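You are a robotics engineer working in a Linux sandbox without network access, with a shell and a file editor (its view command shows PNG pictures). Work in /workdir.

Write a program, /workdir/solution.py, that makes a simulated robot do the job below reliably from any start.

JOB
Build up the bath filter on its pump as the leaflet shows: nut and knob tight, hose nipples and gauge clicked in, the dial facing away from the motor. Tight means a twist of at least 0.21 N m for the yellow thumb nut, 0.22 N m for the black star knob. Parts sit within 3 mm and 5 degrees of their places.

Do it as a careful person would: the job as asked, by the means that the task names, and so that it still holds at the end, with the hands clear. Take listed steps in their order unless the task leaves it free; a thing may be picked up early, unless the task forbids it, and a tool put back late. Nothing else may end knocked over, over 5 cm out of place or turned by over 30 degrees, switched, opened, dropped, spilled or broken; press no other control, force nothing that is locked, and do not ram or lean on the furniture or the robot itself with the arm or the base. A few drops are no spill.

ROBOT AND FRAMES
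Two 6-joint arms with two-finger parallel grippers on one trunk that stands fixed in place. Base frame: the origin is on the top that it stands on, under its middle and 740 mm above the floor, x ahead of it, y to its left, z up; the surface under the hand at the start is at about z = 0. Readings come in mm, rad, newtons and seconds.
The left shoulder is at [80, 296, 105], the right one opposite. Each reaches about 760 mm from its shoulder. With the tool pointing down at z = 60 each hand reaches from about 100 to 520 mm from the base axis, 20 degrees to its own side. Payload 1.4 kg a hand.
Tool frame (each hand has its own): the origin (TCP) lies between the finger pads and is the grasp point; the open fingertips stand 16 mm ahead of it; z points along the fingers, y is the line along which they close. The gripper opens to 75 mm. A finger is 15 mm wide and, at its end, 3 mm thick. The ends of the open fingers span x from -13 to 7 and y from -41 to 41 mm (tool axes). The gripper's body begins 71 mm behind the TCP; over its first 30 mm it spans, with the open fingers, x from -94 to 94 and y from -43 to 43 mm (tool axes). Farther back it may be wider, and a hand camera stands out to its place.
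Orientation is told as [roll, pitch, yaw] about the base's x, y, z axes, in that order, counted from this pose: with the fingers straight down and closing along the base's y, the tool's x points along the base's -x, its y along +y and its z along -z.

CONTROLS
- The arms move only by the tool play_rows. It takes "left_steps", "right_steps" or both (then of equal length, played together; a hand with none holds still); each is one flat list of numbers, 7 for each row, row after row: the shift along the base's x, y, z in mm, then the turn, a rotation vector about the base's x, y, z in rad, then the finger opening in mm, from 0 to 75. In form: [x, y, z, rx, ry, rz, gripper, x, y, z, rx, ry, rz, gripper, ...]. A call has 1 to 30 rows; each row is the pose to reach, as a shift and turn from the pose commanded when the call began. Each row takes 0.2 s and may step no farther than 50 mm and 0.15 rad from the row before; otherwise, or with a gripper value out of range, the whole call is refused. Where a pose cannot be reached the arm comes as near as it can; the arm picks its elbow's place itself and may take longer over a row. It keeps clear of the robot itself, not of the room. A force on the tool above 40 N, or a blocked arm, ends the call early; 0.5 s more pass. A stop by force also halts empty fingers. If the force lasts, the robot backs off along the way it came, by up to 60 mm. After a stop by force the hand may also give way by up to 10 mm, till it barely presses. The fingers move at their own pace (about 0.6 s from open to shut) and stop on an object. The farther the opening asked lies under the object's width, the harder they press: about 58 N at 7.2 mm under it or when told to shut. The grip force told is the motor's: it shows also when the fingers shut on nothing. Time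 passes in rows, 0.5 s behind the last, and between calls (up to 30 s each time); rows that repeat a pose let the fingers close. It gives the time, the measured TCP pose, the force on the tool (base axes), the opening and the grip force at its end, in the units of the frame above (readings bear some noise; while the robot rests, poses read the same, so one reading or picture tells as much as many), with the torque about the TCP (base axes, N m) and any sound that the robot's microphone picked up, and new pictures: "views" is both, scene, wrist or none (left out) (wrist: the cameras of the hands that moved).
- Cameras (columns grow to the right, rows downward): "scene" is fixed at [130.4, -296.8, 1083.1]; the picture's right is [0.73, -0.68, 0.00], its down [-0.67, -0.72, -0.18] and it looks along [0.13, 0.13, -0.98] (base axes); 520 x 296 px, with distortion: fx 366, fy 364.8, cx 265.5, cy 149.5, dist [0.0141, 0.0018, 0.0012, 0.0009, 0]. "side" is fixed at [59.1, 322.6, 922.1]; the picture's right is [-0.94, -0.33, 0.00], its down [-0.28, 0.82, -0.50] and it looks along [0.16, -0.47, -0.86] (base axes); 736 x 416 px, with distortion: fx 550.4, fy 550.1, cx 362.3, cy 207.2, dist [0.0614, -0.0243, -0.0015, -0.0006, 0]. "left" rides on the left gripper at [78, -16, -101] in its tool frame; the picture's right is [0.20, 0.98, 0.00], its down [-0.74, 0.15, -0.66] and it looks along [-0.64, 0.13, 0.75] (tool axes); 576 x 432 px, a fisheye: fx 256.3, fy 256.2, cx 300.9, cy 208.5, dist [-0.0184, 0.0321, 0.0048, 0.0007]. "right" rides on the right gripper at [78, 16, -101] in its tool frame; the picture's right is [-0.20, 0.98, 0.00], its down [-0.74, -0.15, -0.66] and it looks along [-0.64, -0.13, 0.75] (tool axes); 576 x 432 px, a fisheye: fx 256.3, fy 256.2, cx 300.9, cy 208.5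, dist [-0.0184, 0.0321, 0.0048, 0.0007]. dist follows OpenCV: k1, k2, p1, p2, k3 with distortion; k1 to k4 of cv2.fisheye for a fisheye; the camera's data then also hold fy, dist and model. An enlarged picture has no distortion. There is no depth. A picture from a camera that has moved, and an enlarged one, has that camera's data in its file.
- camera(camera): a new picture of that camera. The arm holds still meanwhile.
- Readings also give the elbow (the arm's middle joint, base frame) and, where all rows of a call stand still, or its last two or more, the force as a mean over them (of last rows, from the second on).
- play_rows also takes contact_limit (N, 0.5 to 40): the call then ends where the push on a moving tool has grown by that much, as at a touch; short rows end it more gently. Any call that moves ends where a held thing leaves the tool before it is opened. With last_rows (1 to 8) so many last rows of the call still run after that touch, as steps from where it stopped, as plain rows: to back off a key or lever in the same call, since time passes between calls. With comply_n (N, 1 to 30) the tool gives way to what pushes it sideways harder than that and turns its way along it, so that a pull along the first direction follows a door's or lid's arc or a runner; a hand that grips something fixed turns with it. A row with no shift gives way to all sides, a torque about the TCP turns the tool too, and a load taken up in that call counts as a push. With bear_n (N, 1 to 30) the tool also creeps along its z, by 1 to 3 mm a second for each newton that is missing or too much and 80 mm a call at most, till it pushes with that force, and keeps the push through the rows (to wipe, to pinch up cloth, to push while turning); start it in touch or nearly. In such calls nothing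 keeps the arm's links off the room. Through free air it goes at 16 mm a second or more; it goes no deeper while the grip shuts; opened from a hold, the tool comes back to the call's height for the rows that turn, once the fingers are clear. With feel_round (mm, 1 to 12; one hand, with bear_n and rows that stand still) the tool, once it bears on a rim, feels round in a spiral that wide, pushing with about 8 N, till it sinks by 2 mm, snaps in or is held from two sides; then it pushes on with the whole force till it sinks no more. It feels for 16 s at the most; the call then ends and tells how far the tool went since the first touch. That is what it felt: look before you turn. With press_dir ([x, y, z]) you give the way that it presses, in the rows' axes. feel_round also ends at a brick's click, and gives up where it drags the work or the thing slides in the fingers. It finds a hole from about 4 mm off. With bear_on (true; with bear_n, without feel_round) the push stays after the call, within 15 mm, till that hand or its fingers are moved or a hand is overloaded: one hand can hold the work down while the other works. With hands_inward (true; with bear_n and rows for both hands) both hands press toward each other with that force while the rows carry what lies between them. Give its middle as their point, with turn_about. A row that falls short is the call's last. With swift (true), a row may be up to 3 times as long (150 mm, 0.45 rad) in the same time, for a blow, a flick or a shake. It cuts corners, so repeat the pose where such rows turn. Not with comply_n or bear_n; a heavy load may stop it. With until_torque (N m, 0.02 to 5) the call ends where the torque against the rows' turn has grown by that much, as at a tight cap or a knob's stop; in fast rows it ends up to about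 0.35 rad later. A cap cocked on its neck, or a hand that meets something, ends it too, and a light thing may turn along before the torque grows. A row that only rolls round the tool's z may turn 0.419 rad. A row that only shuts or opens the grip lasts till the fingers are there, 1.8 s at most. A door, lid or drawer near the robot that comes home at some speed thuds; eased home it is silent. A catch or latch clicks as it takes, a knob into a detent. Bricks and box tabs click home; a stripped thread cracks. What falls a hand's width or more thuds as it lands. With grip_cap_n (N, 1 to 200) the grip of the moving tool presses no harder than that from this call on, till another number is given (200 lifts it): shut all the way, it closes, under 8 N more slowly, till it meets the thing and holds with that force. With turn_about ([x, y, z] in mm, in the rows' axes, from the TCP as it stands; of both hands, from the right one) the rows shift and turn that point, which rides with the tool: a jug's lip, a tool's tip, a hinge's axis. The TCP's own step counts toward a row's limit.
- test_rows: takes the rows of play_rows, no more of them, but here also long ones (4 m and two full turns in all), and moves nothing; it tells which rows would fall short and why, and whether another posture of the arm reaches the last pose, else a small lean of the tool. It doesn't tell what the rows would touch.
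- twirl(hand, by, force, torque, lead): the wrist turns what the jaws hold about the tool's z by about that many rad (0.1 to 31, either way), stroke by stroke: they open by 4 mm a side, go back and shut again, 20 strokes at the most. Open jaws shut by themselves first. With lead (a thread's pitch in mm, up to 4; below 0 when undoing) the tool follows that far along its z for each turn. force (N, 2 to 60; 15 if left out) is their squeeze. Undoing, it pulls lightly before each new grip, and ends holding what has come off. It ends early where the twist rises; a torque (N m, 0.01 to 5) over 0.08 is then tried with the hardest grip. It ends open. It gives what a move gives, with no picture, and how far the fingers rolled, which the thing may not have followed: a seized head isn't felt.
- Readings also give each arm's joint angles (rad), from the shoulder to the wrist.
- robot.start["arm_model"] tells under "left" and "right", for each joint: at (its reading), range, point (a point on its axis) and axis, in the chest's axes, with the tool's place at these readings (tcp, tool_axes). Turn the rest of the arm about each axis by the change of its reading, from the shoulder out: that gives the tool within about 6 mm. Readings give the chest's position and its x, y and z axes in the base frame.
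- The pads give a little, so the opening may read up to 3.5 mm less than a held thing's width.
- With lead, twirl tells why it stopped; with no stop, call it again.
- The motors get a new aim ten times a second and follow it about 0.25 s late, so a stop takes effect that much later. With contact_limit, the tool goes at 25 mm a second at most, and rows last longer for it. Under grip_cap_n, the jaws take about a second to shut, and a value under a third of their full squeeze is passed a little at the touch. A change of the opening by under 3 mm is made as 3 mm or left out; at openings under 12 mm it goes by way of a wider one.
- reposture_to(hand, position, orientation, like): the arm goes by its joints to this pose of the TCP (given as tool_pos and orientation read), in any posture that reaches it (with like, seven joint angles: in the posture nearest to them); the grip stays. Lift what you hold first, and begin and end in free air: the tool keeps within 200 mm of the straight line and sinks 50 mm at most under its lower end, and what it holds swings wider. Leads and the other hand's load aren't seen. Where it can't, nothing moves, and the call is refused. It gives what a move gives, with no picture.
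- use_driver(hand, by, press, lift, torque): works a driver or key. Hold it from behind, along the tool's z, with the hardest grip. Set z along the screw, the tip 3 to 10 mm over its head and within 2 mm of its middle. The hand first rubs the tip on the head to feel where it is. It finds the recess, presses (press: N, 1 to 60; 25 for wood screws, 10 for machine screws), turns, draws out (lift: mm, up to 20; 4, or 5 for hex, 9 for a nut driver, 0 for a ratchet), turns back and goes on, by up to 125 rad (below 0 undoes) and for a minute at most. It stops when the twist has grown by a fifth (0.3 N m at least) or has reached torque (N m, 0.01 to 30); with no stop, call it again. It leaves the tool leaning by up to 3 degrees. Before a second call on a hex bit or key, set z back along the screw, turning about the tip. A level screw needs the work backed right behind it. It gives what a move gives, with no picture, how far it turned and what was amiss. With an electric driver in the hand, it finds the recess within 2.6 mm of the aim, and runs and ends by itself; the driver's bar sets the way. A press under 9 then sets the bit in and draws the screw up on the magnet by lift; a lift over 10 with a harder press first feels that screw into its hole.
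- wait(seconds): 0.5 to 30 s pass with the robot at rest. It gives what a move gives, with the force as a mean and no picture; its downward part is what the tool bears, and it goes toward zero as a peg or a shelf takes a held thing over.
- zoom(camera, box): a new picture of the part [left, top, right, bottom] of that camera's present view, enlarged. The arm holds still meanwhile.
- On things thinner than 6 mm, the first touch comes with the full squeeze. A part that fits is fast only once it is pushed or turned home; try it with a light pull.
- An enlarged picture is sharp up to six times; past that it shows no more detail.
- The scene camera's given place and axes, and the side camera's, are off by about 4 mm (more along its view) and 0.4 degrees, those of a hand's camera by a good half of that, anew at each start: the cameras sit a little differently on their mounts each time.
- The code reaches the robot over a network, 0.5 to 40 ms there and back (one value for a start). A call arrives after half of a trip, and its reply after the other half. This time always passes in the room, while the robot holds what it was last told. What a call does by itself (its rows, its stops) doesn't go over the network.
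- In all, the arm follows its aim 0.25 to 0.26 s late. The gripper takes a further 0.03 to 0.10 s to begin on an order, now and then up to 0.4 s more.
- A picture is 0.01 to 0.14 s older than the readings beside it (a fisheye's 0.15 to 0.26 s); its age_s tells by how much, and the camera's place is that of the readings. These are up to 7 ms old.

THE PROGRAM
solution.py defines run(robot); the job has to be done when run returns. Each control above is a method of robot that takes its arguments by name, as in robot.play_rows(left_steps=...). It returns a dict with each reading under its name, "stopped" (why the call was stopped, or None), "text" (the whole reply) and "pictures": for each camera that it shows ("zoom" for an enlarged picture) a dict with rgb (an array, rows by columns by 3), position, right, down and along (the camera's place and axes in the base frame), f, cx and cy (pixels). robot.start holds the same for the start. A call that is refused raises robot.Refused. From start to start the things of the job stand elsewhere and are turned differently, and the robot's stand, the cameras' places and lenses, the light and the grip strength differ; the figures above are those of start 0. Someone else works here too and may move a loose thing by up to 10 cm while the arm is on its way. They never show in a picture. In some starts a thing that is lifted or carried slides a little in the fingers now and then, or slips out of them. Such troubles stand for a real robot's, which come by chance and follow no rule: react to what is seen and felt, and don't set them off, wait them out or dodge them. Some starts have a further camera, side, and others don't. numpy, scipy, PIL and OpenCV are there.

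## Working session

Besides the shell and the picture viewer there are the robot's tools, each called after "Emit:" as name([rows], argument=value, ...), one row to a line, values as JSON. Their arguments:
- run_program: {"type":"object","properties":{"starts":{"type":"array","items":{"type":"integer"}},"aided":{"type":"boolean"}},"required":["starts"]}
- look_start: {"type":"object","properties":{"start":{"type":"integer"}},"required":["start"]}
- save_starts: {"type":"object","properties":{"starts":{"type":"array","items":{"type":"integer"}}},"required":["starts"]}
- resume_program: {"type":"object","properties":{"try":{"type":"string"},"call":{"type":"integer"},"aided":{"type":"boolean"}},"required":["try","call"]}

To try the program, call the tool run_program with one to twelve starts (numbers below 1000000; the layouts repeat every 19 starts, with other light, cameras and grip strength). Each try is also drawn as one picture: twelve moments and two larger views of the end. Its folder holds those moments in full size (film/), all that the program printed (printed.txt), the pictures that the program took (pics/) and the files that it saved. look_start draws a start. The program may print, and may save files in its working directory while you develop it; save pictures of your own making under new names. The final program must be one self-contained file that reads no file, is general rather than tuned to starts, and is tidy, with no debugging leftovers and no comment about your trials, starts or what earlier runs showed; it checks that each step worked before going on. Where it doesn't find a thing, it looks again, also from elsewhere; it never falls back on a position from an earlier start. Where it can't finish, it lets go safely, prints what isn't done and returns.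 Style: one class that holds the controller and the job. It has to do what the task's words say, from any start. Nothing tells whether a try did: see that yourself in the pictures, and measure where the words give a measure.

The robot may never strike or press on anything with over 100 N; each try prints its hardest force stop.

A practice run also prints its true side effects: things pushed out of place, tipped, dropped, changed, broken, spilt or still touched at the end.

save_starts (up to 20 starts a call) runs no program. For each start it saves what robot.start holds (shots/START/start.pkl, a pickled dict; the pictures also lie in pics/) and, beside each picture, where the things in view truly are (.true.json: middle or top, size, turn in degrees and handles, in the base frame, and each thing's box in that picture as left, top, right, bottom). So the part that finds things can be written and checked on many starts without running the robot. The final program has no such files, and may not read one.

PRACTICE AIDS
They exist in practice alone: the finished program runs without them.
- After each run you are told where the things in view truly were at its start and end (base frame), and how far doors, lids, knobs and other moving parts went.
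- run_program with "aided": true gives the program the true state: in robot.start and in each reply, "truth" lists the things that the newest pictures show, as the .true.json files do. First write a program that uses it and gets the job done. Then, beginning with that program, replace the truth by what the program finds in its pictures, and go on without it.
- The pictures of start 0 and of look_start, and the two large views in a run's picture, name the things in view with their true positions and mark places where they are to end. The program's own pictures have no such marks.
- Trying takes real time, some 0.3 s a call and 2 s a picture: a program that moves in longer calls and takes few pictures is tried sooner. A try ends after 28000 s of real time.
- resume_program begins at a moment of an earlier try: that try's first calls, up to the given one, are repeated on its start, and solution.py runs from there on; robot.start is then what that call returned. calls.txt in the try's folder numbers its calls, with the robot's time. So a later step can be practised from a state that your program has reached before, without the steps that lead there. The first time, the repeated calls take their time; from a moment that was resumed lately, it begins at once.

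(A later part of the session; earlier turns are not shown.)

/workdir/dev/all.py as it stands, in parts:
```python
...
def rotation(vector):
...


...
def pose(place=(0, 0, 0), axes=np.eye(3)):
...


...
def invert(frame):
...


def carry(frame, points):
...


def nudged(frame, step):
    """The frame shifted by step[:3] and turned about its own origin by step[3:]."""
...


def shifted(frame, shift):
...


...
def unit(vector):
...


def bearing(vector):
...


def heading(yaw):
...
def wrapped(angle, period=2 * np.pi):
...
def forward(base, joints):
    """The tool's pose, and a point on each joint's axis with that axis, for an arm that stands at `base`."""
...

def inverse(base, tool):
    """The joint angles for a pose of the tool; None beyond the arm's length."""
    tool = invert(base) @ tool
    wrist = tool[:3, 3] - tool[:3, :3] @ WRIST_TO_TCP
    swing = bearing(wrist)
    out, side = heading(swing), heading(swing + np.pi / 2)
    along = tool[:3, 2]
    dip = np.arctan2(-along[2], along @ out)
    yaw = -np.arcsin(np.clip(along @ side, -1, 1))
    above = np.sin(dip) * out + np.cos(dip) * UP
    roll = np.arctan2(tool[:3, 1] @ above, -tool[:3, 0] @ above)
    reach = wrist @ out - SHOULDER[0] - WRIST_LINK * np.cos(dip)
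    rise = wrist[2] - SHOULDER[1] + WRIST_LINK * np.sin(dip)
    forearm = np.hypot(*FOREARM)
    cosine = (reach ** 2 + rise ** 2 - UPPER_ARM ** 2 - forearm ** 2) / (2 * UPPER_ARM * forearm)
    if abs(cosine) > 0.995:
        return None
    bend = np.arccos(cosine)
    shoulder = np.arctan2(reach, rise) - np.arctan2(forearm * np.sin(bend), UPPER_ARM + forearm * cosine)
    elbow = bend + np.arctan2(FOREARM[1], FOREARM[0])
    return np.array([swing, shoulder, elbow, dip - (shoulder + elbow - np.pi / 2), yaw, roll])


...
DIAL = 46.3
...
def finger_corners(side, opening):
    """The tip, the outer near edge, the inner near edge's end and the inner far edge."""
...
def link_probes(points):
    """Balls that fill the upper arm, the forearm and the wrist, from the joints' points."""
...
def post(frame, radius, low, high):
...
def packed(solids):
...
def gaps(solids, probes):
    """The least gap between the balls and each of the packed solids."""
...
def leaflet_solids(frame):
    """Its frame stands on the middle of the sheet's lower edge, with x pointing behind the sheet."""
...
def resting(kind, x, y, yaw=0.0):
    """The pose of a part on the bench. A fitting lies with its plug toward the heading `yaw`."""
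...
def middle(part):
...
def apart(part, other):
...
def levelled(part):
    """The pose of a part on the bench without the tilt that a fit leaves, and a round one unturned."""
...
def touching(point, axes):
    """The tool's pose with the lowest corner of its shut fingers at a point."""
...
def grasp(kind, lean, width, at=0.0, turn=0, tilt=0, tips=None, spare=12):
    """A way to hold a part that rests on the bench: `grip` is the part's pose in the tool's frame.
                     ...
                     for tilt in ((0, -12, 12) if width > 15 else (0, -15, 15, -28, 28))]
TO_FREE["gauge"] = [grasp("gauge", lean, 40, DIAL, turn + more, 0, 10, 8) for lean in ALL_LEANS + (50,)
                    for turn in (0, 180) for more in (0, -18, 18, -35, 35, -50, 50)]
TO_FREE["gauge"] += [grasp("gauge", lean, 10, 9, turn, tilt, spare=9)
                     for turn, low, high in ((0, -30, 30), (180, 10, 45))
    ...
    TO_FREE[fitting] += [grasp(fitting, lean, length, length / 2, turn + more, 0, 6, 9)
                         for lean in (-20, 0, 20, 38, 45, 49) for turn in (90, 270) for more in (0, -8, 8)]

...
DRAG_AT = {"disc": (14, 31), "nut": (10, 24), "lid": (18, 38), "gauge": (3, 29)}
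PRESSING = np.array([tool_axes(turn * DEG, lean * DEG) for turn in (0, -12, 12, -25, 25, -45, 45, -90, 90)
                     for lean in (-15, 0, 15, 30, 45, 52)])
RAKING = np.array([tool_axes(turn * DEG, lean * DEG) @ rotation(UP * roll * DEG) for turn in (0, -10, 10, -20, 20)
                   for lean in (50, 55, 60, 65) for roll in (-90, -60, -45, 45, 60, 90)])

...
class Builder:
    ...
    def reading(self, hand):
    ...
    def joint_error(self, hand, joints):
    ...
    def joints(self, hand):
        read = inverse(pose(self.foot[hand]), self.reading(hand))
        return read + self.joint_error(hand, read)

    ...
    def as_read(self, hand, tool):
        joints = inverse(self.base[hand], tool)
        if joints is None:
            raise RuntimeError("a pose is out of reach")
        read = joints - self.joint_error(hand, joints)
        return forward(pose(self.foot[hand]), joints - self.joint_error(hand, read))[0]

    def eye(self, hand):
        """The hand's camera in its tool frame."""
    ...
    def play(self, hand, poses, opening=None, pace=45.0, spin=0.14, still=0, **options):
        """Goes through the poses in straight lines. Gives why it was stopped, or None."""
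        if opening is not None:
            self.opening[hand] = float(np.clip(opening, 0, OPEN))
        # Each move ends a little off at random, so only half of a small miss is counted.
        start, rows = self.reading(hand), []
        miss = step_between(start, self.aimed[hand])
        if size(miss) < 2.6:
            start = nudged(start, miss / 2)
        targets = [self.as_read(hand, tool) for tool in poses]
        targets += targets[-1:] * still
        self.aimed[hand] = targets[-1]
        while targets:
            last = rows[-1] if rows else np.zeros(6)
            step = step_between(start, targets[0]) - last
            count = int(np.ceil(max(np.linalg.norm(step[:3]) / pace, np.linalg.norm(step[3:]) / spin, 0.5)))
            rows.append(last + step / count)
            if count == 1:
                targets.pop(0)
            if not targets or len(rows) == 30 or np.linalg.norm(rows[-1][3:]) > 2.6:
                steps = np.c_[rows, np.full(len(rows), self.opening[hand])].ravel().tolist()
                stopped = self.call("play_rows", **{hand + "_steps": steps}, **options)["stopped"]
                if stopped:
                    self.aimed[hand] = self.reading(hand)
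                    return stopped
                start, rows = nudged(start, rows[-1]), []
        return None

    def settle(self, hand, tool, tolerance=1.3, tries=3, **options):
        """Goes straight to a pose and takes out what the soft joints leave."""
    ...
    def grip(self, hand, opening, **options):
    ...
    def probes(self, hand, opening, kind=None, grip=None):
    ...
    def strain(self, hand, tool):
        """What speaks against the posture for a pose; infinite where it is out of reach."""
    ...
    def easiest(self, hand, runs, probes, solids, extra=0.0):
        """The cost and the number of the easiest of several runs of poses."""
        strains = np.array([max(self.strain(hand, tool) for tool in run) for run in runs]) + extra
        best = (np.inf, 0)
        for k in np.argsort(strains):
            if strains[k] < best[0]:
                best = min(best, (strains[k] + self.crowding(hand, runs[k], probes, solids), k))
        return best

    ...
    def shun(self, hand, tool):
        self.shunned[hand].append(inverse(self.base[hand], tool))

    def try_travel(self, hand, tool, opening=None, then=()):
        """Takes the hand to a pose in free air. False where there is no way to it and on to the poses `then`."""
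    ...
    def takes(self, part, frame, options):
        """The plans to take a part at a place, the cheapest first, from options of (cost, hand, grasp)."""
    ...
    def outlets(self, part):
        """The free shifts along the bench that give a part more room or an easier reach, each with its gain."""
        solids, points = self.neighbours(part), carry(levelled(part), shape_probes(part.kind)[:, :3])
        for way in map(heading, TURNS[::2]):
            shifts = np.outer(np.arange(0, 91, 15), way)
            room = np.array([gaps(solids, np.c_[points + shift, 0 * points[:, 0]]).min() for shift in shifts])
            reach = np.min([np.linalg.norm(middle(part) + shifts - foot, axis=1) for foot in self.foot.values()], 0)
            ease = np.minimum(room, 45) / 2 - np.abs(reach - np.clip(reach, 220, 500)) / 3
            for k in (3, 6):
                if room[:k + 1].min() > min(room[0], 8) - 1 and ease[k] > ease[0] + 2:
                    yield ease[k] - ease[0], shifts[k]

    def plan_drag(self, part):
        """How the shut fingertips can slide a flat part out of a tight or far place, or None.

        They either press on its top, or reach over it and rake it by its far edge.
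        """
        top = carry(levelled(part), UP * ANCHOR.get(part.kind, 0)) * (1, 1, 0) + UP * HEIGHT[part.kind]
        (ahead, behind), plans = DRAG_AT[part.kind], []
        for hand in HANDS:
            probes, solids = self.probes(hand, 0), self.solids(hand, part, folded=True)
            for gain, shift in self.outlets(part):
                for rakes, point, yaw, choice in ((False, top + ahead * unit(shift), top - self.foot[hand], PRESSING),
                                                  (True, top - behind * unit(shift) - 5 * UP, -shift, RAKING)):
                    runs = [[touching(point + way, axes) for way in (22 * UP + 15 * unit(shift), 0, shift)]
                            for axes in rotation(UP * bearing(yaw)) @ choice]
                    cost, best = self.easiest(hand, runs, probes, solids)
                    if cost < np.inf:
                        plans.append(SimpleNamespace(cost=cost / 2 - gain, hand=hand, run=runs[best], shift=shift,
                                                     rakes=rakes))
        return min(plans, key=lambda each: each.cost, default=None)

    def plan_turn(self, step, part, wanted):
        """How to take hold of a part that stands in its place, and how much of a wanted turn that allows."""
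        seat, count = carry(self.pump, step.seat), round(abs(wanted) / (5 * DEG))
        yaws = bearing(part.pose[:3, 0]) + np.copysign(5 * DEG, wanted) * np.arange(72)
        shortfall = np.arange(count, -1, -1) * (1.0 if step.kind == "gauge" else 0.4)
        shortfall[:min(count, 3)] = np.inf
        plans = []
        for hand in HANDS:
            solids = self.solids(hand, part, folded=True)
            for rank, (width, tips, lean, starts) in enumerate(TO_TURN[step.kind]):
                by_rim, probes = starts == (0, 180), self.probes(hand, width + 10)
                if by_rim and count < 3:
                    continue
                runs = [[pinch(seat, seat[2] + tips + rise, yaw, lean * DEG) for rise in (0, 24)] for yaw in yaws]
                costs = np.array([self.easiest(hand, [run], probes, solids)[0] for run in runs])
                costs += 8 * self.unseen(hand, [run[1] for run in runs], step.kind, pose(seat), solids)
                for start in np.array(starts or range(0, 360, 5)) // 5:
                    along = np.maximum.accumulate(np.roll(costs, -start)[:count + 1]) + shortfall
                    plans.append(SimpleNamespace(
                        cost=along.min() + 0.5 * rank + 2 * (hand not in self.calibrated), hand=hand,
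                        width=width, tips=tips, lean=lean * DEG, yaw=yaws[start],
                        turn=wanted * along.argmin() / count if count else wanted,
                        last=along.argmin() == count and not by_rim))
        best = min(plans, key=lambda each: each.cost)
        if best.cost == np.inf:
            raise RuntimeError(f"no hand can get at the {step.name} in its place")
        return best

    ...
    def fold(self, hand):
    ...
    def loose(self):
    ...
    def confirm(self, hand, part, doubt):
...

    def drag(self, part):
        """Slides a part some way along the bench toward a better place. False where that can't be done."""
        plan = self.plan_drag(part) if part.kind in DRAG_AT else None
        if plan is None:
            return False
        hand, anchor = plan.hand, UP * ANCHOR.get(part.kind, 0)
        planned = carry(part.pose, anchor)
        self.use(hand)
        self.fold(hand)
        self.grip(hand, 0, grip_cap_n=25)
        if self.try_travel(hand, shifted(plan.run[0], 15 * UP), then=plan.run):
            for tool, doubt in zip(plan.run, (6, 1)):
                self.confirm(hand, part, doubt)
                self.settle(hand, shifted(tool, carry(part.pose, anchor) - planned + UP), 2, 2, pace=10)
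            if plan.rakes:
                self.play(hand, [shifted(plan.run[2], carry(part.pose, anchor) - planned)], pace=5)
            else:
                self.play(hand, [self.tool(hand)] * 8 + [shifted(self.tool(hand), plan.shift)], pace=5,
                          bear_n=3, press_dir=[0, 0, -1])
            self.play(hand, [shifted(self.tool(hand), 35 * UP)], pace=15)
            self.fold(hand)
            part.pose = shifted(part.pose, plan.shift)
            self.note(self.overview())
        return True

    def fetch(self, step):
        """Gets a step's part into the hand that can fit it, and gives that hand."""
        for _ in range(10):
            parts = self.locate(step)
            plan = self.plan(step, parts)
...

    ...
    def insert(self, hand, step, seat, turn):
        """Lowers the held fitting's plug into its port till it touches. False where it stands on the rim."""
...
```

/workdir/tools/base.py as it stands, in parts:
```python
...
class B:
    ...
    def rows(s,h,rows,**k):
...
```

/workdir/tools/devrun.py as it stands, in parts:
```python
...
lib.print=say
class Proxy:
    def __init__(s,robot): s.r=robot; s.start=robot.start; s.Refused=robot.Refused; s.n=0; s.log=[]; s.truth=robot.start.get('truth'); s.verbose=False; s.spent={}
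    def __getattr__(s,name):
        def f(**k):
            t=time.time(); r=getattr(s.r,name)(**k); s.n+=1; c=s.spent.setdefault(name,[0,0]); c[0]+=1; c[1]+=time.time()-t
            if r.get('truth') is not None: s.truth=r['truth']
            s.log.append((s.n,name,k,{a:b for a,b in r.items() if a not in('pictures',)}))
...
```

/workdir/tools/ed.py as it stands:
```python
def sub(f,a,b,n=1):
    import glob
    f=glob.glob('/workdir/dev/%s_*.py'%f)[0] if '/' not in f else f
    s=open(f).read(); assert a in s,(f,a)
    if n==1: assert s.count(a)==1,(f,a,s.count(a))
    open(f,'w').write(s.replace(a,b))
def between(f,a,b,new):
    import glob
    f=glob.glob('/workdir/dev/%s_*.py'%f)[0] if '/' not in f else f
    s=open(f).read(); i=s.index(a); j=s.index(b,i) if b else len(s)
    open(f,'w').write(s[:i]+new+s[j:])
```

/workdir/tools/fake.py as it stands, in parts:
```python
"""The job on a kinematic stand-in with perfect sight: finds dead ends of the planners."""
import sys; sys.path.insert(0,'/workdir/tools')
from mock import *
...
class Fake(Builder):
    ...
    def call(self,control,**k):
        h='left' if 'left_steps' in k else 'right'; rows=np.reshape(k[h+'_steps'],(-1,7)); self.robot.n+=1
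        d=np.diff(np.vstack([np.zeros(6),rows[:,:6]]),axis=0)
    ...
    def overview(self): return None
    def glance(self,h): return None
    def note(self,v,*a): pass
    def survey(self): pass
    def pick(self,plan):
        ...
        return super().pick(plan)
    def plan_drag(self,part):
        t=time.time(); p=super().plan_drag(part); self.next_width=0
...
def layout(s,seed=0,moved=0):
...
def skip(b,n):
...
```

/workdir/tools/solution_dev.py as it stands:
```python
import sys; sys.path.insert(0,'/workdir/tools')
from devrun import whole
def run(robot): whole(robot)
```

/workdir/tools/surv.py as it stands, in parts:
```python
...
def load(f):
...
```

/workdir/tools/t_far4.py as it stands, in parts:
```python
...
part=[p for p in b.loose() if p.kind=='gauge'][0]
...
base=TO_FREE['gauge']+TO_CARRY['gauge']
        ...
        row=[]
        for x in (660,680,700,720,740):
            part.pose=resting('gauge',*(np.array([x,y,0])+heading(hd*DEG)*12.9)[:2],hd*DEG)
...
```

```bash
cd /workdir; export OMP_NUM_THREADS=1 OPENBLAS_NUM_THREADS=1; python tools/calls.py 031_start45 38 80 | cut -c1-230; ls runs/031_start45/plan*; python tools/montage.py view/a.png 3 0.45 runs/031_start45/plan24.jpg runs/031_start45/plan59.jpg runs/031_start45/plan87.jpg
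```

```text
38 left 24 asked [ 491.6   -99.56 -175.77   -0.78   -0.63    1.09   75.  ] went [0. 0. 0.] at [213.1, 305.6, 207.7] F [0.1, 0.8, -1.1] w 0.0 {}  
39 left 24 asked [ 549.43  -52.5  -138.64   -0.77   -0.63    1.08    0.  ] went [ 549.9  -53.1 -133.3] at [763.0, 252.5, 74.4] F [-0.3, 0.3, 1.0] w 0.0 {}  
40 left 3 asked [-0.47  0.85 -5.54 -0.01  0.01  0.    0.  ] went [-0.9  1.3 -7.1] at [762.1, 253.8, 67.3] F [-3.0, 1.0, 0.5] w 0.0 {}  
42 left 4 asked [ -3.62  -8.   -14.99   0.01   0.     0.     0.  ] went [ -4.7  -7.8 -17.2] at [757.4, 246.0, 50.1] F [2.4, -1.0, 0.5] w 0.0 {}  
43 left 3 asked [ 1.3  -0.42  2.99  0.   -0.01  0.    0.  ] went [ 2.  -0.7  4.5] at [759.4, 245.3, 54.6] F [-6.2, 1.4, 0.6] w 0.0 {}  
45 left 5 asked [ 10.46   6.97 -22.48   0.     0.    -0.     0.  ] went [ 10.5   6.1 -21.9] at [769.9, 251.4, 32.7] F [-7.7, 0.1, 0.3] w 0.0 {}  
46 left 3 asked [-0.2   0.5  -0.67  0.    0.   -0.01  0.  ] went [0.6 0.9 0.2] at [770.5, 252.3, 32.9] F [-7.2, 1.3, 1.6] w 0.0 {}  
47 left 19 asked [-69.97 -56.78  -1.59  -0.    -0.    -0.     0.  ] went [-66.4 -56.    1.9] at [704.1, 196.3, 34.8] F [10.7, -1.8, -0.6] w 0.0 {}  
48 left 3 asked [-0.07 -0.05 35.05  0.    0.   -0.    0.  ] went [-3.9  0.  28. ] at [700.2, 196.3, 62.8] F [-6.8, 2.2, -1.9] w 0.0 {}  
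49 left 16 asked [-488.81  109.65  148.19    0.77    0.62   -1.08   75.  ] went [0. 0. 0.] at [700.2, 196.3, 62.8] F [-6.8, 2.2, -1.9] w 0.0 {}  
50 left 19 asked [-488.81  109.65  148.19    0.77    0.62   -1.08    0.  ] went [-487.9  109.1  150.1] at [212.3, 305.4, 212.9] F [0.1, -0.7, -0.3] w 0.0 {}  
60 left 17 asked [ 483.19 -110.52 -184.89   -0.     -0.12   -0.18   75.  ] went [0. 0. 0.] at [212.3, 305.4, 212.9] F [0.1, -0.7, -0.3] w 0.0 {}  
61 left 19 asked [ 483.49 -110.89 -141.41   -0.01   -0.12   -0.18   48.  ] went [ 481.6 -110.  -142. ] at [693.9, 195.4, 70.9] F [1.7, -0.3, 0.9] w 47.9 {}  
63 left 1 asked [  0.51  -5.79 -43.11   0.    -0.     0.03  75.  ] went [0. 0. 0.] at [693.9, 195.4, 70.9] F [1.7, -0.3, 0.9] w 47.9 {}  
64 left 4 asked [ -0.28  -5.53 -21.41  -0.    -0.     0.02  48.  ] went [ -0.5  -6.  -20.9] at [693.4, 189.4, 50.0] F [-2.3, 0.0, 0.0] w 47.9 {}  
65 left 3 asked [ 0.47  0.08 -0.35 -0.   -0.    0.   48.  ] went [ 1.1 -0.1 -1. ] at [694.5, 189.3, 49.0] F [-5.3, 1.6, -0.2] w 47.9 {}  
67 left 1 asked [ -0.52   0.19 -20.97  -0.    -0.     0.01  75.  ] went [0. 0. 0.] at [694.5, 189.3, 49.0] F [-5.3, 1.6, -0.2] w 47.9 {}  
68 left 4 asked [ -0.45   0.06 -21.13  -0.    -0.     0.01  48.  ] went [ -1.7   0.  -20.3] at [692.8, 189.3, 28.7] F [1.1, 0.5, 0.5] w 47.9 {}  
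69 left 3 asked [ 0.59  0.09 -0.34 -0.   -0.    0.   48.  ] went [ 1.7 -0.1 -0.6] at [694.5, 189.2, 28.1] F [-1.0, 0.1, 1.3] w 47.9 {}  
70 left 8 asked [ 0.26 -0.14  0.04  0.   -0.    0.    0.  ] went [ 0.   0.3 -0.3] at [694.5, 189.5, 27.8] F [2.5, -0.1, 1.4] w 38.8 {'grip_cap_n': 40}  
71 left 2 asked [-0.08  0.09 24.86 -0.   -0.    0.    0.  ] went [-1.8  0.3 21.3] at [692.7, 189.8, 49.1] F [0.4, 0.3, -2.9] w 38.8 {}  
72 left 11 asked [-44.53 -20.57 -18.78  -0.02  -0.04   0.82  75.  ] went [0. 0. 0.] at [692.7, 189.8, 49.1] F [0.4, 0.3, -2.9] w 38.8 {}  
73 left 13 asked [-44.64 -20.56   6.21  -0.02  -0.04   0.82   0.  ] went [-43.9 -21.3   5.5] at [648.8, 168.5, 54.6] F [5.1, -2.7, -0.9] w 38.8 {}  
74 left 5 asked [ -0.26   0.36 -23.84  -0.    -0.     0.     0.  ] went [ -1.1   1.2 -22.4] at [647.7, 169.7, 32.2] F [-2.2, 1.0, -0.6] w 38.8 {}  
75 left 3 asked [-0.23  0.23  0.54  0.    0.   -0.   48.  ] went [ 1.9 -1.5  3.3] at [649.6, 168.2, 35.5] F [-6.2, 2.7, -0.5] w 48.6 {}  
76 left 2 asked [-0.09  0.01 19.99 -0.   -0.   -0.   48.  ] went [ 0.5 -0.1 20.6] at [650.1, 168.1, 56.1] F [-6.0, 2.7, -0.6] w 48.6 {}  
77 left 18 asked [-439.05  137.93  154.98   -0.02    0.16   -0.67   75.  ] went [0. 0. 0.] at [650.1, 168.1, 56.1] F [-6.0, 2.7, -0.6] w 48.6 {}  
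78 left 21 asked [-438.76  137.87  155.28   -0.02    0.16   -0.67   48.  ] went [-437.5  138.3  155. ] at [212.6, 306.4, 211.1] F [0.7, -0.8, 1.6] w 48.6 {}  
runs/031_start45/plan24.jpg
runs/031_start45/plan59.jpg
runs/031_start45/plan87.jpg
runs/031_start45/plan9.jpg
```

View /workdir/view/a.png

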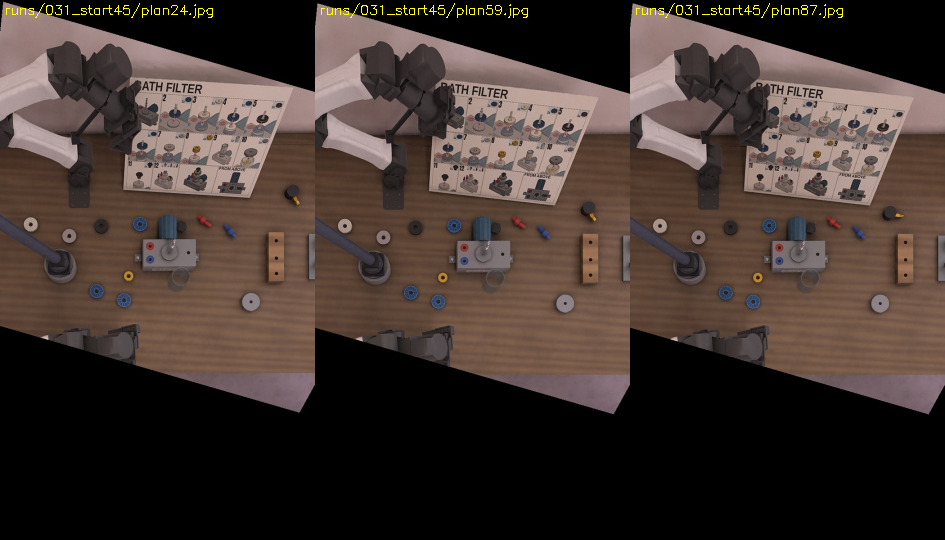

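```bash
cd /workdir/tools; export OMP_NUM_THREADS=1 OPENBLAS_NUM_THREADS=1; tail -5 ../runs/031_start45/v.txt | cut -c1-400; cat > /tmp/a.py <<'E'
import sys,re; sys.path.insert(0,'/workdir/tools')
from fake import *
print=builtins.print
b=layout(7); h='left'
d=pickle.load(open('/workdir/runs/031_start45/cp24.pkl','rb'))['b']; print('leaflet then',d['leaflet'][:2,3],np.degrees(bearing(d['leaflet'][:3,0])),'true',b.leaflet[:2,3],np.degrees(bearing(b.leaflet[:3,0])))
t=open('/workdir/runs/031_start45/v.txt').read(); t=t[t.index('errors left'):t.index('errors right')]
v=np.array([float(x) for x in re.findall(r'-?\d+\.\d*',t)]); e=np.r_[np.radians(v[:9]),v[9:12],np.radians(v[12:15]),v[15:18],np.radians(v[18:20])]
b.errors[:20]=e; b.foot=d['foot']; b.base[h]=nudged(pose(b.foot[h]),np.r_[e[15:],0]); b.mount=d['mount']
L=pickle.load(open('/workdir/runs/031_start45/log.pkl','rb'))['log']
solids=packed(leaflet_solids(b.leaflet)); st={}
for n,name,k,r in L:
    prev=st; st=st|r
    if 25<n<52 and name=='play_rows' and 'left_steps' in k:
        b.state=prev; s=b.reading(h); rows=np.reshape(k['left_steps'],(-1,7)); probes=b.probes(h,rows[-1,6]); o=[]
        for row in rows:
            q=inverse(pose(b.foot[h]),nudged(s,row[:6])); q=q+b.joint_error(h,q); T,pts,_=forward(b.base[h],q)
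            balls=np.vstack([np.c_[carry(T,probes[:,:3]),probes[:,3]],link_probes(pts)[3:]])
            g=[gaps(solids,x[None]).min() for x in balls]; j=int(np.argmin(g)); o.append((g[j],str(np.round(probes[j])) if j<len(probes) else 'link%d'%(j-len(probes))))
        print(n,' '.join('%.0f'%x[0] for x in o),min(o)[1])
E
python /tmp/a.py
```

```text
  [165] t=239 push_home -> None
errors left [ 1.28  1.28 -0.79  0.74  2.89 -2.44 -0.01 -0.06  0.39] [-1.49 -0.34 -0.06] [-0.09  0.1  -0.14] base [-0.06  2.57 -0.04] [ 0.22 -0.42]
errors right [0. 0. 0. 0. 0. 0. 0. 0. 0.] [0. 0. 0.] [0. 0. 0.] base [ 0.    0.   -0.02] [ 0.11 -0.35]
scene_error [ -2.45 -10.59] pump [351.41  30.71]
time {'zoom': (67, 78), 'play_rows': (78, 175), 'test_rows': (22, 43)} cpu 82Traceback (most recent call last):
  File "/tmp/a.py", line 5, in <module>
    d=pickle.load(open('/workdir/runs/031_start45/cp24.pkl','rb'))['b']; print('leaflet then',d['leaflet'][:2,3],np.degrees(bearing(d['leaflet'][:3,0])),'true',b.leaflet[:2,3],np.degrees(bearing(b.leaflet[:3,0])))
      ~~~~~~~~~~~^^^^^^^^^^^^^^^^^^^^^^^^^^^^^^^^^^^^^^^^^^^^^^^^^
AttributeError: Can't get attribute 'Refused' on <module '__main__' from '/tmp/a.py'>
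```

```bash
cd /workdir/tools; export OMP_NUM_THREADS=1 OPENBLAS_NUM_THREADS=1; sed -i '2i class Refused(Exception): pass' /tmp/a.py; python /tmp/a.py
```

```text
leaflet then [422.5 253.5] 86.4083940223877 true [416.23 243.24] 86.0
26 43 58 75 93 112 133 137 129 125 123 123 123 123 [ 7. 40. 16. -5.]
30 123 122 121 120 118 117 116 115 113 113 113 113 link0
33 115 116 117 118 119 120 122 123 124 125 126 127 128 128 128 128 link0
36 126 127 133 142 118 96 76 57 40 25 25 25 25 [ 7. 40. 16. -5.]
37 56 56 56 56 56 56 56 56 56 [ 7.  3. 16. -5.]
39 63 67 73 79 83 86 87 88 88 86 77 65 55 47 40 34 29 27 25 23 21 21 21 21 link0
40 21 21 21 link0
42 21 20 20 20 [ -44.    0. -115.   32.]
43 21 21 21 [ -44.    0. -115.   32.]
45 19 17 14 14 14 link0
46 14 14 14 link0
47 16 15 15 15 15 12 9 5 2 -2 -5 -8 -12 -10 -7 -4 -2 1 4 [-86.  36. -73.   7.]
48 9 15 21 [-92.  23. -52.  -2.]
50 28 35 41 47 53 57 61 66 69 70 69 68 66 63 61 58 58 58 58 [-86.  36. -73.   7.]
```

```bash
cd /workdir; export OMP_NUM_THREADS=1 OPENBLAS_NUM_THREADS=1; cat > /tmp/e.py <<'E'
import sys; sys.path.insert(0,'/workdir/tools')
from ed import *
sub('p1','''def inverse(base, tool):
    """The joint angles for a pose of the tool; None beyond the arm's length."""''','''def inverse(base, tool, nearest=False):
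    """The joint angles for a pose of the tool. Beyond the arm's length: None, or those that come nearest."""''')
sub('p1','''    if abs(cosine) > 0.995:
        return None
    bend''','''    if abs(cosine) > 0.995 and not nearest:
        return None
    cosine = np.clip(cosine, -1, 1)
    bend''')
sub('p5','''        read = inverse(pose(self.foot[hand]), self.reading(hand))''','''        read = inverse(pose(self.foot[hand]), self.reading(hand), nearest=True)''')
sub('p5','''        joints = inverse(self.base[hand], tool)
        if joints is None:
            raise RuntimeError("a pose is out of reach")
        read''','''        joints = inverse(self.base[hand], tool, nearest=True)
        joints[1:4] += max(0.42 - joints[2], 0) * np.array([-0.5, 1, -0.5])
        read''')
sub('p5','self.shunned[hand].append(inverse(self.base[hand], tool))','self.shunned[hand].append(inverse(self.base[hand], tool, nearest=True))')
sub('p6','for k in (3, 6):','for k in (3, 4, 6):')
sub('p6','''            for gain, shift in self.outlets(part):
                for rakes''','''            for gain, shift in self.outlets(part):
                ways = [22 * UP + 15 * unit(shift), *np.linspace(0, shift, 7), shift + 35 * UP]
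                for rakes''')
sub('p6','''                    runs = [[touching(point + way, axes) for way in (22 * UP + 15 * unit(shift), 0, shift)]
                            for axes in rotation(UP * bearing(yaw)) @ choice]
''','''                    tools = [touching(point, axes) for axes in rotation(UP * bearing(yaw)) @ choice]
                    runs = [[shifted(tool, way) for way in ways] for tool in tools
                            if self.strain(hand, tool) < np.inf]
''')
sub('p5','''        strains = np.array([max(self.strain(hand, tool) for tool in run) for run in runs]) + extra''','''        strains = np.array([max(self.strain(hand, tool) for tool in run) for run in runs], float) + extra''')
sub('p4','''for turn in (0, -12, 12, -25, 25, -45, 45, -90, 90)
                     for lean in (-15, 0, 15, 30, 45, 52)])''','''for turn in (0, -20, 20, -45, 45, -90, 90)
                     for lean in (-15, 0, 15, 30)])''')
between('p8','    def drag(self, part):','    def fetch','''    def drag(self, part):
        """Slides a part some way along the bench toward a better place. False where that can't be done."""
        plan = self.plan_drag(part) if part.kind in DRAG_AT else None
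        if plan is None:
            return False
        hand, anchor = plan.hand, UP * ANCHOR.get(part.kind, 0)
        planned = carry(part.pose, anchor)
        self.use(hand)
        self.fold(hand)
        self.grip(hand, 0, grip_cap_n=25)
        if self.try_travel(hand, shifted(plan.run[0], 15 * UP), then=plan.run):
            for tool, doubt in zip(plan.run, (6, 1)):
                self.confirm(hand, part, doubt)
                moved = carry(part.pose, anchor) - planned
                self.settle(hand, shifted(tool, moved + UP), 2, 2, pace=10)
            if plan.rakes:
                self.play(hand, [shifted(plan.run[-2], moved)], pace=5)
            else:
                self.play(hand, [self.tool(hand)] * 8 + [shifted(self.tool(hand), plan.shift)], pace=5,
                          bear_n=3, press_dir=[0, 0, -1])
            self.play(hand, [shifted(self.tool(hand), 35 * UP)], pace=15)
            self.fold(hand)
            self.note(self.overview())
            if any(other.kind == part.kind and apart(part, other) < 12 for other in self.loose()):
                self.shun(hand, plan.run[1])
        return True

''')
E
python /tmp/e.py; cd tools; for s in 0 1 2 6 7; do python fake.py 10 $s 7; done; sed -i 's/for x in (660,680,700,720,740)/for x in (680,700,720,740)/' t_far4.py
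```

```text
7 [drag gauge 768,232 l by -42,-15 dip 65 cost -11 3s] [drag gauge 767,232 l by -42,-15 dip 65 cost 19 3s] [drag gauge 767,232 l by -45,-38 dip 59 cost 47 2s] [drag gauge 767,232 l by -45,-38 dip 65 cost 60 3s] [drag gauge 767,232 l by -45,-38 dip 59 cost 85 3s] [drag gauge 767,232 l by -45,-38 dip 65 cost 96 3s] [drag gauge 767,232 l by -45,-38 dip 59 cost 124 3s] [drag gauge 767,232 l by -45,-38 dip 65 cost 133 3s] [drag gauge 767,232 l by -45,-38 dip 65 cost 163 4s] [drag gauge 767,232 l by -45,-38 dip 59 cost 179 3s] <<gauge: the gauge cannot be taken up>> [drag gauge 767,232 l by -45,-38 dip 65 cost 199 3s] [drag gauge 767,232 l by -45,-38 dip 59 cost 218 3s] [drag gauge 767,232 l by -45,-38 dip 65 cost 236 3s] [drag gauge 767,232 l by -45,-38 dip 59 cost 257 3s] [drag gauge 767,232 l by -45,-38 dip 65 cost 272 3s] [drag gauge 767,232 l by -34,-28 dip 59 cost 296 3s] [drag gauge 767,2 | t=1074 calls 424 cpu 326
Still running in the background as job /tmp/bash_jobs.1000/289cd5a6a0cf (pid 9764).
```

```bash
kill -- -$(cat /tmp/bash_jobs.1000/289cd5a6a0cf/pid); cd /workdir; export OMP_NUM_THREADS=1 OPENBLAS_NUM_THREADS=1; cat > /tmp/e.py <<'E'
import sys; sys.path.insert(0,'/workdir/tools')
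from ed import *
sub('p8','''            self.note(self.overview())
            if any(other.kind == part.kind and apart(part, other) < 12 for other in self.loose()):
''','''            before, part.pose, part.score = middle(part), shifted(part.pose, plan.shift), SURE
            self.note(self.overview())
            if any(np.linalg.norm(middle(other) - before) < 12 for other in self.loose()):
''')
E
python /tmp/e.py; cd tools; sed -i 's/def note(self,v,\*a): pass/def note(self,v,*a):\n        for q in self.parts: q.score=1.0/' fake.py; for s in 0 1 2 6; do timeout 100 python fake.py 10 $s 7; done
```

```text
7 [drag gauge 768,232 l by -42,-15 dip 65 cost -11 4s] [drag gauge 725,217 none 5s] <<gauge: the gauge cannot be taken up>> [drag gauge 725,217 none 6s] <<gauge: the gauge cannot be taken up>> [drag gauge 725,217 none 4s] <<gauge: the gauge cannot be taken up>> [drag gauge 725,217 none 3s] <<gauge: the gauge cannot be taken up>> [drag gauge 725,217 none 4s] <<gauge: the gauge cannot be taken up>> [drag gauge 725,217 none 4s] <<gauge: the gauge cannot be taken up>> <<Not done: gauge, blue nipple, red nipple (the gauge cannot be taken up)>> | t=32 calls 11 cpu 46
7 [drag gauge 768,232 l by -42,-15 dip 65 cost -11 5s] [drag gauge 725,215 l by -45,-38 dip 65 cost 10 4s] l45*:9 l30:4 (l20/20 20:14) l32:2 (l11/30 0:3) l15*:10 r40:3 (l11/30 0:2) | t=257 calls 117 cpu 33
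7 [drag gauge 768,232 l by -42,-15 dip 65 cost -11 2s] [drag gauge 724,217 none 3s] <<gauge: the gauge cannot be taken up>> [drag gauge 724,217 none 4s] <<gauge: the gauge cannot be taken up>> [drag gauge 724,217 none 3s] <<gauge: the gauge cannot be taken up>> [drag gauge 724,217 none 3s] <<gauge: the gauge cannot be taken up>> [drag gauge 724,217 none 3s] <<gauge: the gauge cannot be taken up>> [drag gauge 724,217 none 3s] <<gauge: the gauge cannot be taken up>> <<Not done: gauge, blue nipple, red nipple (the gauge cannot be taken up)>> | t=30 calls 11 cpu 31
7 [drag gauge 768,232 l by -42,-15 dip 65 cost -11 3s] [drag gauge 726,215 l by -34,-28 dip 65 cost 9 3s] l45*:10 l30:4 (l20/20 20:14) l32:2 (l11/0 0:2) l15*:10 r40:3 (l11/30 0:2) | t=254 calls 117 cpu 28
```

```bash
cd /workdir; export OMP_NUM_THREADS=1 OPENBLAS_NUM_THREADS=1; cat > /tmp/e.py <<'E'
import sys; sys.path.insert(0,'/workdir/tools')
from ed import *
between('p6','    def plan_drag','    def plan_turn','''    def plan_drag(self, part):
        """How the shut fingertips can slide a flat part out of a tight or far place, or None.

        They either press on its top, or reach over it and rake it by its far edge.
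        """
        top = carry(levelled(part), UP * ANCHOR.get(part.kind, 0)) * (1, 1, 0) + UP * HEIGHT[part.kind]
        (ahead, behind), plans = DRAG_AT[part.kind], []
        for hand in HANDS:
            probes, solids = self.probes(hand, 0), self.solids(hand, part, folded=True)
            for gain, shift in self.outlets(part):
                ways = [22 * UP + 15 * unit(shift), *np.linspace(0, shift, 7), shift + 35 * UP]
                for rakes, point, yaw, choice in ((False, top + ahead * unit(shift), top - self.foot[hand], PRESSING),
                                                  (True, top - behind * unit(shift) - 6 * UP, -shift, RAKING)):
                    tools = [touching(point, axes) for axes in rotation(UP * bearing(yaw)) @ choice]
                    runs = [[shifted(tool, way) for way in ways] for tool in tools if self.strain(hand, tool) < np.inf]
                    cost, best = self.easiest(hand, runs, probes, solids)
                    if cost < np.inf:
                        plans.append(SimpleNamespace(cost=cost / 2 - gain, hand=hand, run=runs[best], shift=shift,
                                                     rakes=rakes))
        plans = sorted(plans, key=lambda each: each.cost)[:8]
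        for plan in plans:
            options = [(0.0, plan.hand, way) for way in TO_FREE[part.kind]]
            picks = self.takes(part, shifted(levelled(part), plan.shift), options)
            plan.cost += min([pick.cost for pick in picks] + [30]) / 2
        return min(plans, key=lambda each: each.cost, default=None)

''')
sub('p4','''for turn in (0, -10, 10, -20, 20)
                   for lean in (50, 55, 60, 65) for roll in (-90, -60, -45, 45, 60, 90)])''','''
                   for turn in (0, -10, 10, -20, 20, -32, 32, -45, 45)
                   for lean in (55, 60, 65) for roll in (-90, -60, -45, 45, 60, 90)])''')
sub('p4','''roll * DEG) 
''','''roll * DEG)
''')
E
python /tmp/e.py; cd tools; cat > t_far5.py <<'E'
from fake import *
b=layout(7); skip(b,10); h='left'
part=[p for p in b.loose() if p.kind=='gauge'][0]
print=builtins.print
for x,y,hd in((762,243,-60),(720,228,-60),(720,245,-55),(735,225,-55),(700,235,-60),(740,205,-60),(740,240,-60)):
    part.pose=resting('gauge',*(np.array([x,y,0])+heading(hd*DEG)*12.9)[:2],hd*DEG); b.trace=[]; p=b.plan_drag(part)
    print(x,y,b.trace,None if p is None else (p.rakes,round(np.degrees(wrapped(bearing(p.run[0][:3,2])-bearing(-p.shift))))),flush=True)
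E
timeout 400 python t_far5.py
```

```text
762 243 ['[drag gauge 768,231 l by -45,-38 dip 65 cost 3 5s]'] (True, -20)
720 228 ['[drag gauge 726,216 l by -45,0 dip 65 cost 26 4s]'] (True, 45)
720 245 ['[drag gauge 727,234 none 4s]'] None
735 225 ['[drag gauge 742,214 l by -34,-28 dip 55 cost -6 5s]'] (True, -20)
700 235 ['[drag gauge 706,223 none 0s]'] None
740 205 ['[drag gauge 746,193 l by -45,0 dip 59 cost -12 6s]'] (True, 0)
740 240 ['[drag gauge 746,228 l by -34,-28 dip 55 cost -6 4s]'] (True, -20)
```

```bash
cd /workdir/tools; export OMP_NUM_THREADS=1 OPENBLAS_NUM_THREADS=1; cat > /tmp/a.py <<'E'
import sys; sys.path.insert(0,'/workdir/tools')
from lib import *
stem=packed([post(np.eye(4),5,0,15),post(np.eye(4),8.3,15,28)])
def pts(op):
    P=[]
    for side in(-1,1):
        c=finger_corners(side,op); a=np.linspace(0,1,25)[:,None]
        for i,j in((0,1),(1,2),(0,4),(5,0),(5,6)): P.append(c[i]+a*(c[j]-c[i]))
        P.append(c[5]+(0,side*2.9,0)+a*(c[6]+(0,side*9,0)-c[5]-(0,side*2.9,0)))
    return np.vstack(P)
for lean in (20,38,45,50):
  for tips in (10,13):
    for turn in (0,180):
      o=[]
      for more in (50,58,65,72):
        w=grasp('gauge',lean,40,DIAL,turn+more,0,tips,8); T=invert(w.grip)
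        o.append('%d:%.1f'%(more,min(gaps(stem,np.c_[carry(T,pts(op)),np.zeros(len(pts(op)))]).min() for op in(40,48))))
      print(lean,tips,turn,*o)
E
python /tmp/a.py
```

```text
20 10 0 50:0.3 58:-2.0 65:-3.0 72:-4.2
20 10 180 50:0.9 58:-1.4 65:-3.1 72:-5.2
20 13 0 50:2.1 58:0.2 65:-0.9 72:-1.8
20 13 180 50:1.7 58:-0.8 65:-2.5 72:-4.2
38 10 0 50:2.3 58:0.4 65:-1.2 72:-2.1
38 10 180 50:1.2 58:-1.3 65:-2.3 72:-4.5
38 13 0 50:4.4 58:2.6 65:1.0 72:-0.5
38 13 180 50:2.6 58:0.3 65:-1.5 72:-3.1
45 10 0 50:3.1 58:1.1 65:-0.7 72:-1.8
45 10 180 50:0.8 58:-1.4 65:-2.9 72:-4.4
45 13 0 50:5.0 58:3.0 65:1.3 72:-0.4
45 13 180 50:2.6 58:0.5 65:-1.4 72:-2.7
50 10 0 50:3.5 58:1.4 65:-0.4 72:-1.6
50 10 180 50:0.4 58:-1.7 65:-3.0 72:-4.5
50 13 0 50:5.3 58:3.2 65:1.4 72:-0.4
50 13 180 50:2.4 58:0.4 65:-1.3 72:-2.4
```

```bash
cd /workdir; export OMP_NUM_THREADS=1 OPENBLAS_NUM_THREADS=1; cat > /tmp/e.py <<'E'
import sys; sys.path.insert(0,'/workdir/tools')
from ed import *
sub('p4','''TO_FREE["gauge"] = [grasp("gauge", lean, 40, DIAL, turn + more, 0, 10, 8) for lean in ALL_LEANS + (50,)
                    for turn in (0, 180) for more in (0, -18, 18, -35, 35, -50, 50)]
''','''TO_FREE["gauge"] = [grasp("gauge", lean, 40, DIAL, side * turn, 0, tips, 8) for lean in ALL_LEANS + (49, 53)
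                    for turn, tips in ((9, 11), (27, 11), (42, 11), (53, 13), (62, 13), (131, 13), (150, 11), (170, 11))
                    for side in (-1, 1) if lean > 30 or turn not in (53, 62)]
''')
sub('p4','''for lean in (-20, 0, 20, 38, 45, 49) for turn in (90, 270) for more in (0, -8, 8)]''','''for lean in (-20, 0, 20, 38, 45, 49) for turn in (90, 270) for more in (0, -10, 10)]''')
E
python /tmp/e.py; cd tools; timeout 500 python t_far4.py
```

```text
base -60
245     -        -        8/49     6/49     -   
225     -       38/45     6/45     3/53     9/53
205     1/45     2/45     1/49     2/53    10/53
185     0/45     0/49     0/49     2/53    15/53
165     0/45     0/49     1/49     3/53     -   
base -45
245     -        -        -        4/53    11/53
225     -       30/45     2/49     3/53    15/53
205     1/45     1/45     1/49     3/53    10/53
185     0/45     0/49     1/49     3/53     -   
165     0/49     0/49     1/49     4/53     -   
base -30
245     -        -       32/49     5/53    15/53
225     7/45     7/45     2/49     4/53    36/53
205     1/45     2/45     1/49     3/53    10/53
185     0/45     0/49     1/49     3/53     -   
165     0/49     0/49     1/49     4/53     -   
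base -75
245     -        -       30/49     7/49     -   
225     -       46/45     2/49    11/49     -   
205     3/45     2/45     2/49     8/49     -   
185     0/45     0/45     0/49     3/53    16/53
165     0/49     0/49     1/49     3/53     -   
```

```bash
cd /workdir; export OMP_NUM_THREADS=1 OPENBLAS_NUM_THREADS=1; cat > /tmp/e.py <<'E'
import sys; sys.path.insert(0,'/workdir/tools')
from ed import *
sub('/workdir/tools/devrun.py','''        def f(**k):
            t=time.time();''','''        def f(**k):
            if s.n>s.limit: raise KeyError('call limit')
            t=time.time();''')
sub('/workdir/tools/devrun.py','''class Proxy:
''','''class Proxy:
    limit=1300
''')
E
python /tmp/e.py; cp tools/solution_dev.py solution.py; cd tools; (timeout 280 python fake.py 0 3 1 2 5 > /tmp/f1.txt &) ; timeout 280 python fake.py 0 4 6 9 10; cat /tmp/f1.txt; cp -r ../dev dev_032
```

```text
6 r31:2 r31:2 r31:2 r31:3 r31:3 r23:2 r31:2 (r31/15 -140:5) r30:0 r-15*:9 r26:1 r28:0 (r34/30 -110:5) r-15*:14 r30:2 (r40/-10 64:15) (r20/30 40:6) r32:3 (r11/10 0:1) r0*:10 l32:2 (r11/10 0:0) | t=463 calls 224 cpu 59
9 r31:2 r31:2 r31:2 r31:2 r31:3 r23:3 r15:3 (r31/15 -140:5) r30:0 r26:1 r20:1 (r34/30 -110:5) r30:2 (r40/-10 64:15) (r20/30 40:6) r-15*:12 r32:3 (r11/10 0:1) r0*:10 l32:2 (r11/10 0:0) | t=449 calls 215 cpu 54
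10 l31:2 l15:10 l31:3 l31:3 l-15*:14 l23:2 l23:2 l23:2 (l31/15 -140:5) l30:0 l34:3 l36:0 (l34/30 -110:5) r38*:11 r30:4 (r20/30 56:8) r30*:12 l32:3 (l11/0 0:2) l32:2 (l11/0 0:1) | t=451 calls 217 cpu 71
1 l31:2 l31:2 l31:3 l31:3 l23:3 l31:3 l23:2 (l31/15 -140:5) l30:0 l34:1 l28:0 (l34/30 -110:5) r0*:10 r30:2 (r20/30 52:8) r-15*:12 l32:2 (l11/0 0:2) r0*:11 l32:2 (l11/0 0:1) | t=441 calls 219 cpu 42
2 r31:2 r31:2 r31:3 r31:3 r23:3 r23:2 r-15*:14 r15:2 (r31/15 -140:5) r30:0 r18:7 r20:0 (r34/22 -120:4) r30:3 (r40/-10 64:14) (r20/30 40:6) r15*:15 r40:3 (r11/10 0:1) r-15*:10 l32:2 (r11/10 0:0) | t=486 calls 228 cpu 64
5 r31:3 r31:4 r31:3 r31:2 r23:3 r23:2 r23:2 (r31/15 -140:5) r30:0 r18:5 r20:0 (r34/22 -120:4) r30:3 (r40/-10 64:14) (r20/30 40:6) r0*:10 r40:2 (r11/10 0:1) r-15*:21 l32:3 (r11/0 0:1) | t=458 calls 217 cpu 50
```

```bash
cd /workdir; cat solution.py | head -50; ls dev tools; wc -l dev/*.py
```

```text
import sys; sys.path.insert(0,'/workdir/tools')
from devrun import whole
def run(robot): whole(robot)
dev:
all.py
p1_math.py
p2_vision.py
p3_shapes.py
p4_kinds.py
p4b_find.py
p5_builder.py
p6_plan.py
p7_survey.py
p8_handle.py
p9_job.py

tools:
__pycache__
base.py
body.pkl
calg.py
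calls.py
calnip.py
calnip2.py
dev_024
dev_026
dev_027
dev_029
dev_032
devrun.py
ed.py
exp.py
exp2.py
exp3.py
exp4.py
exp5.py
fake.py
fing.py
fing2.py
fing3.py
fing4.py
fit0.py
ins.py
kin.py
layouts.pkl
lib.py
mock.py
montage.py
part.sh
rand.py
replay.py
shapefit.py
show.py
solution_dev.py
surv.py
t_cover.py
t_dist.py
t_far.py
t_far2.py
t_far3.py
t_far4.py
t_far5.py
t_gauge.py
t_gauge2.py
views.py
vis0.py
  2113 dev/all.py
   183 dev/p1_math.py
   271 dev/p2_vision.py
   173 dev/p3_shapes.py
   170 dev/p4_kinds.py
   170 dev/p4b_find.py
   445 dev/p5_builder.py
   149 dev/p6_plan.py
   211 dev/p7_survey.py
   275 dev/p8_handle.py
    66 dev/p9_job.py
  4226 total
```

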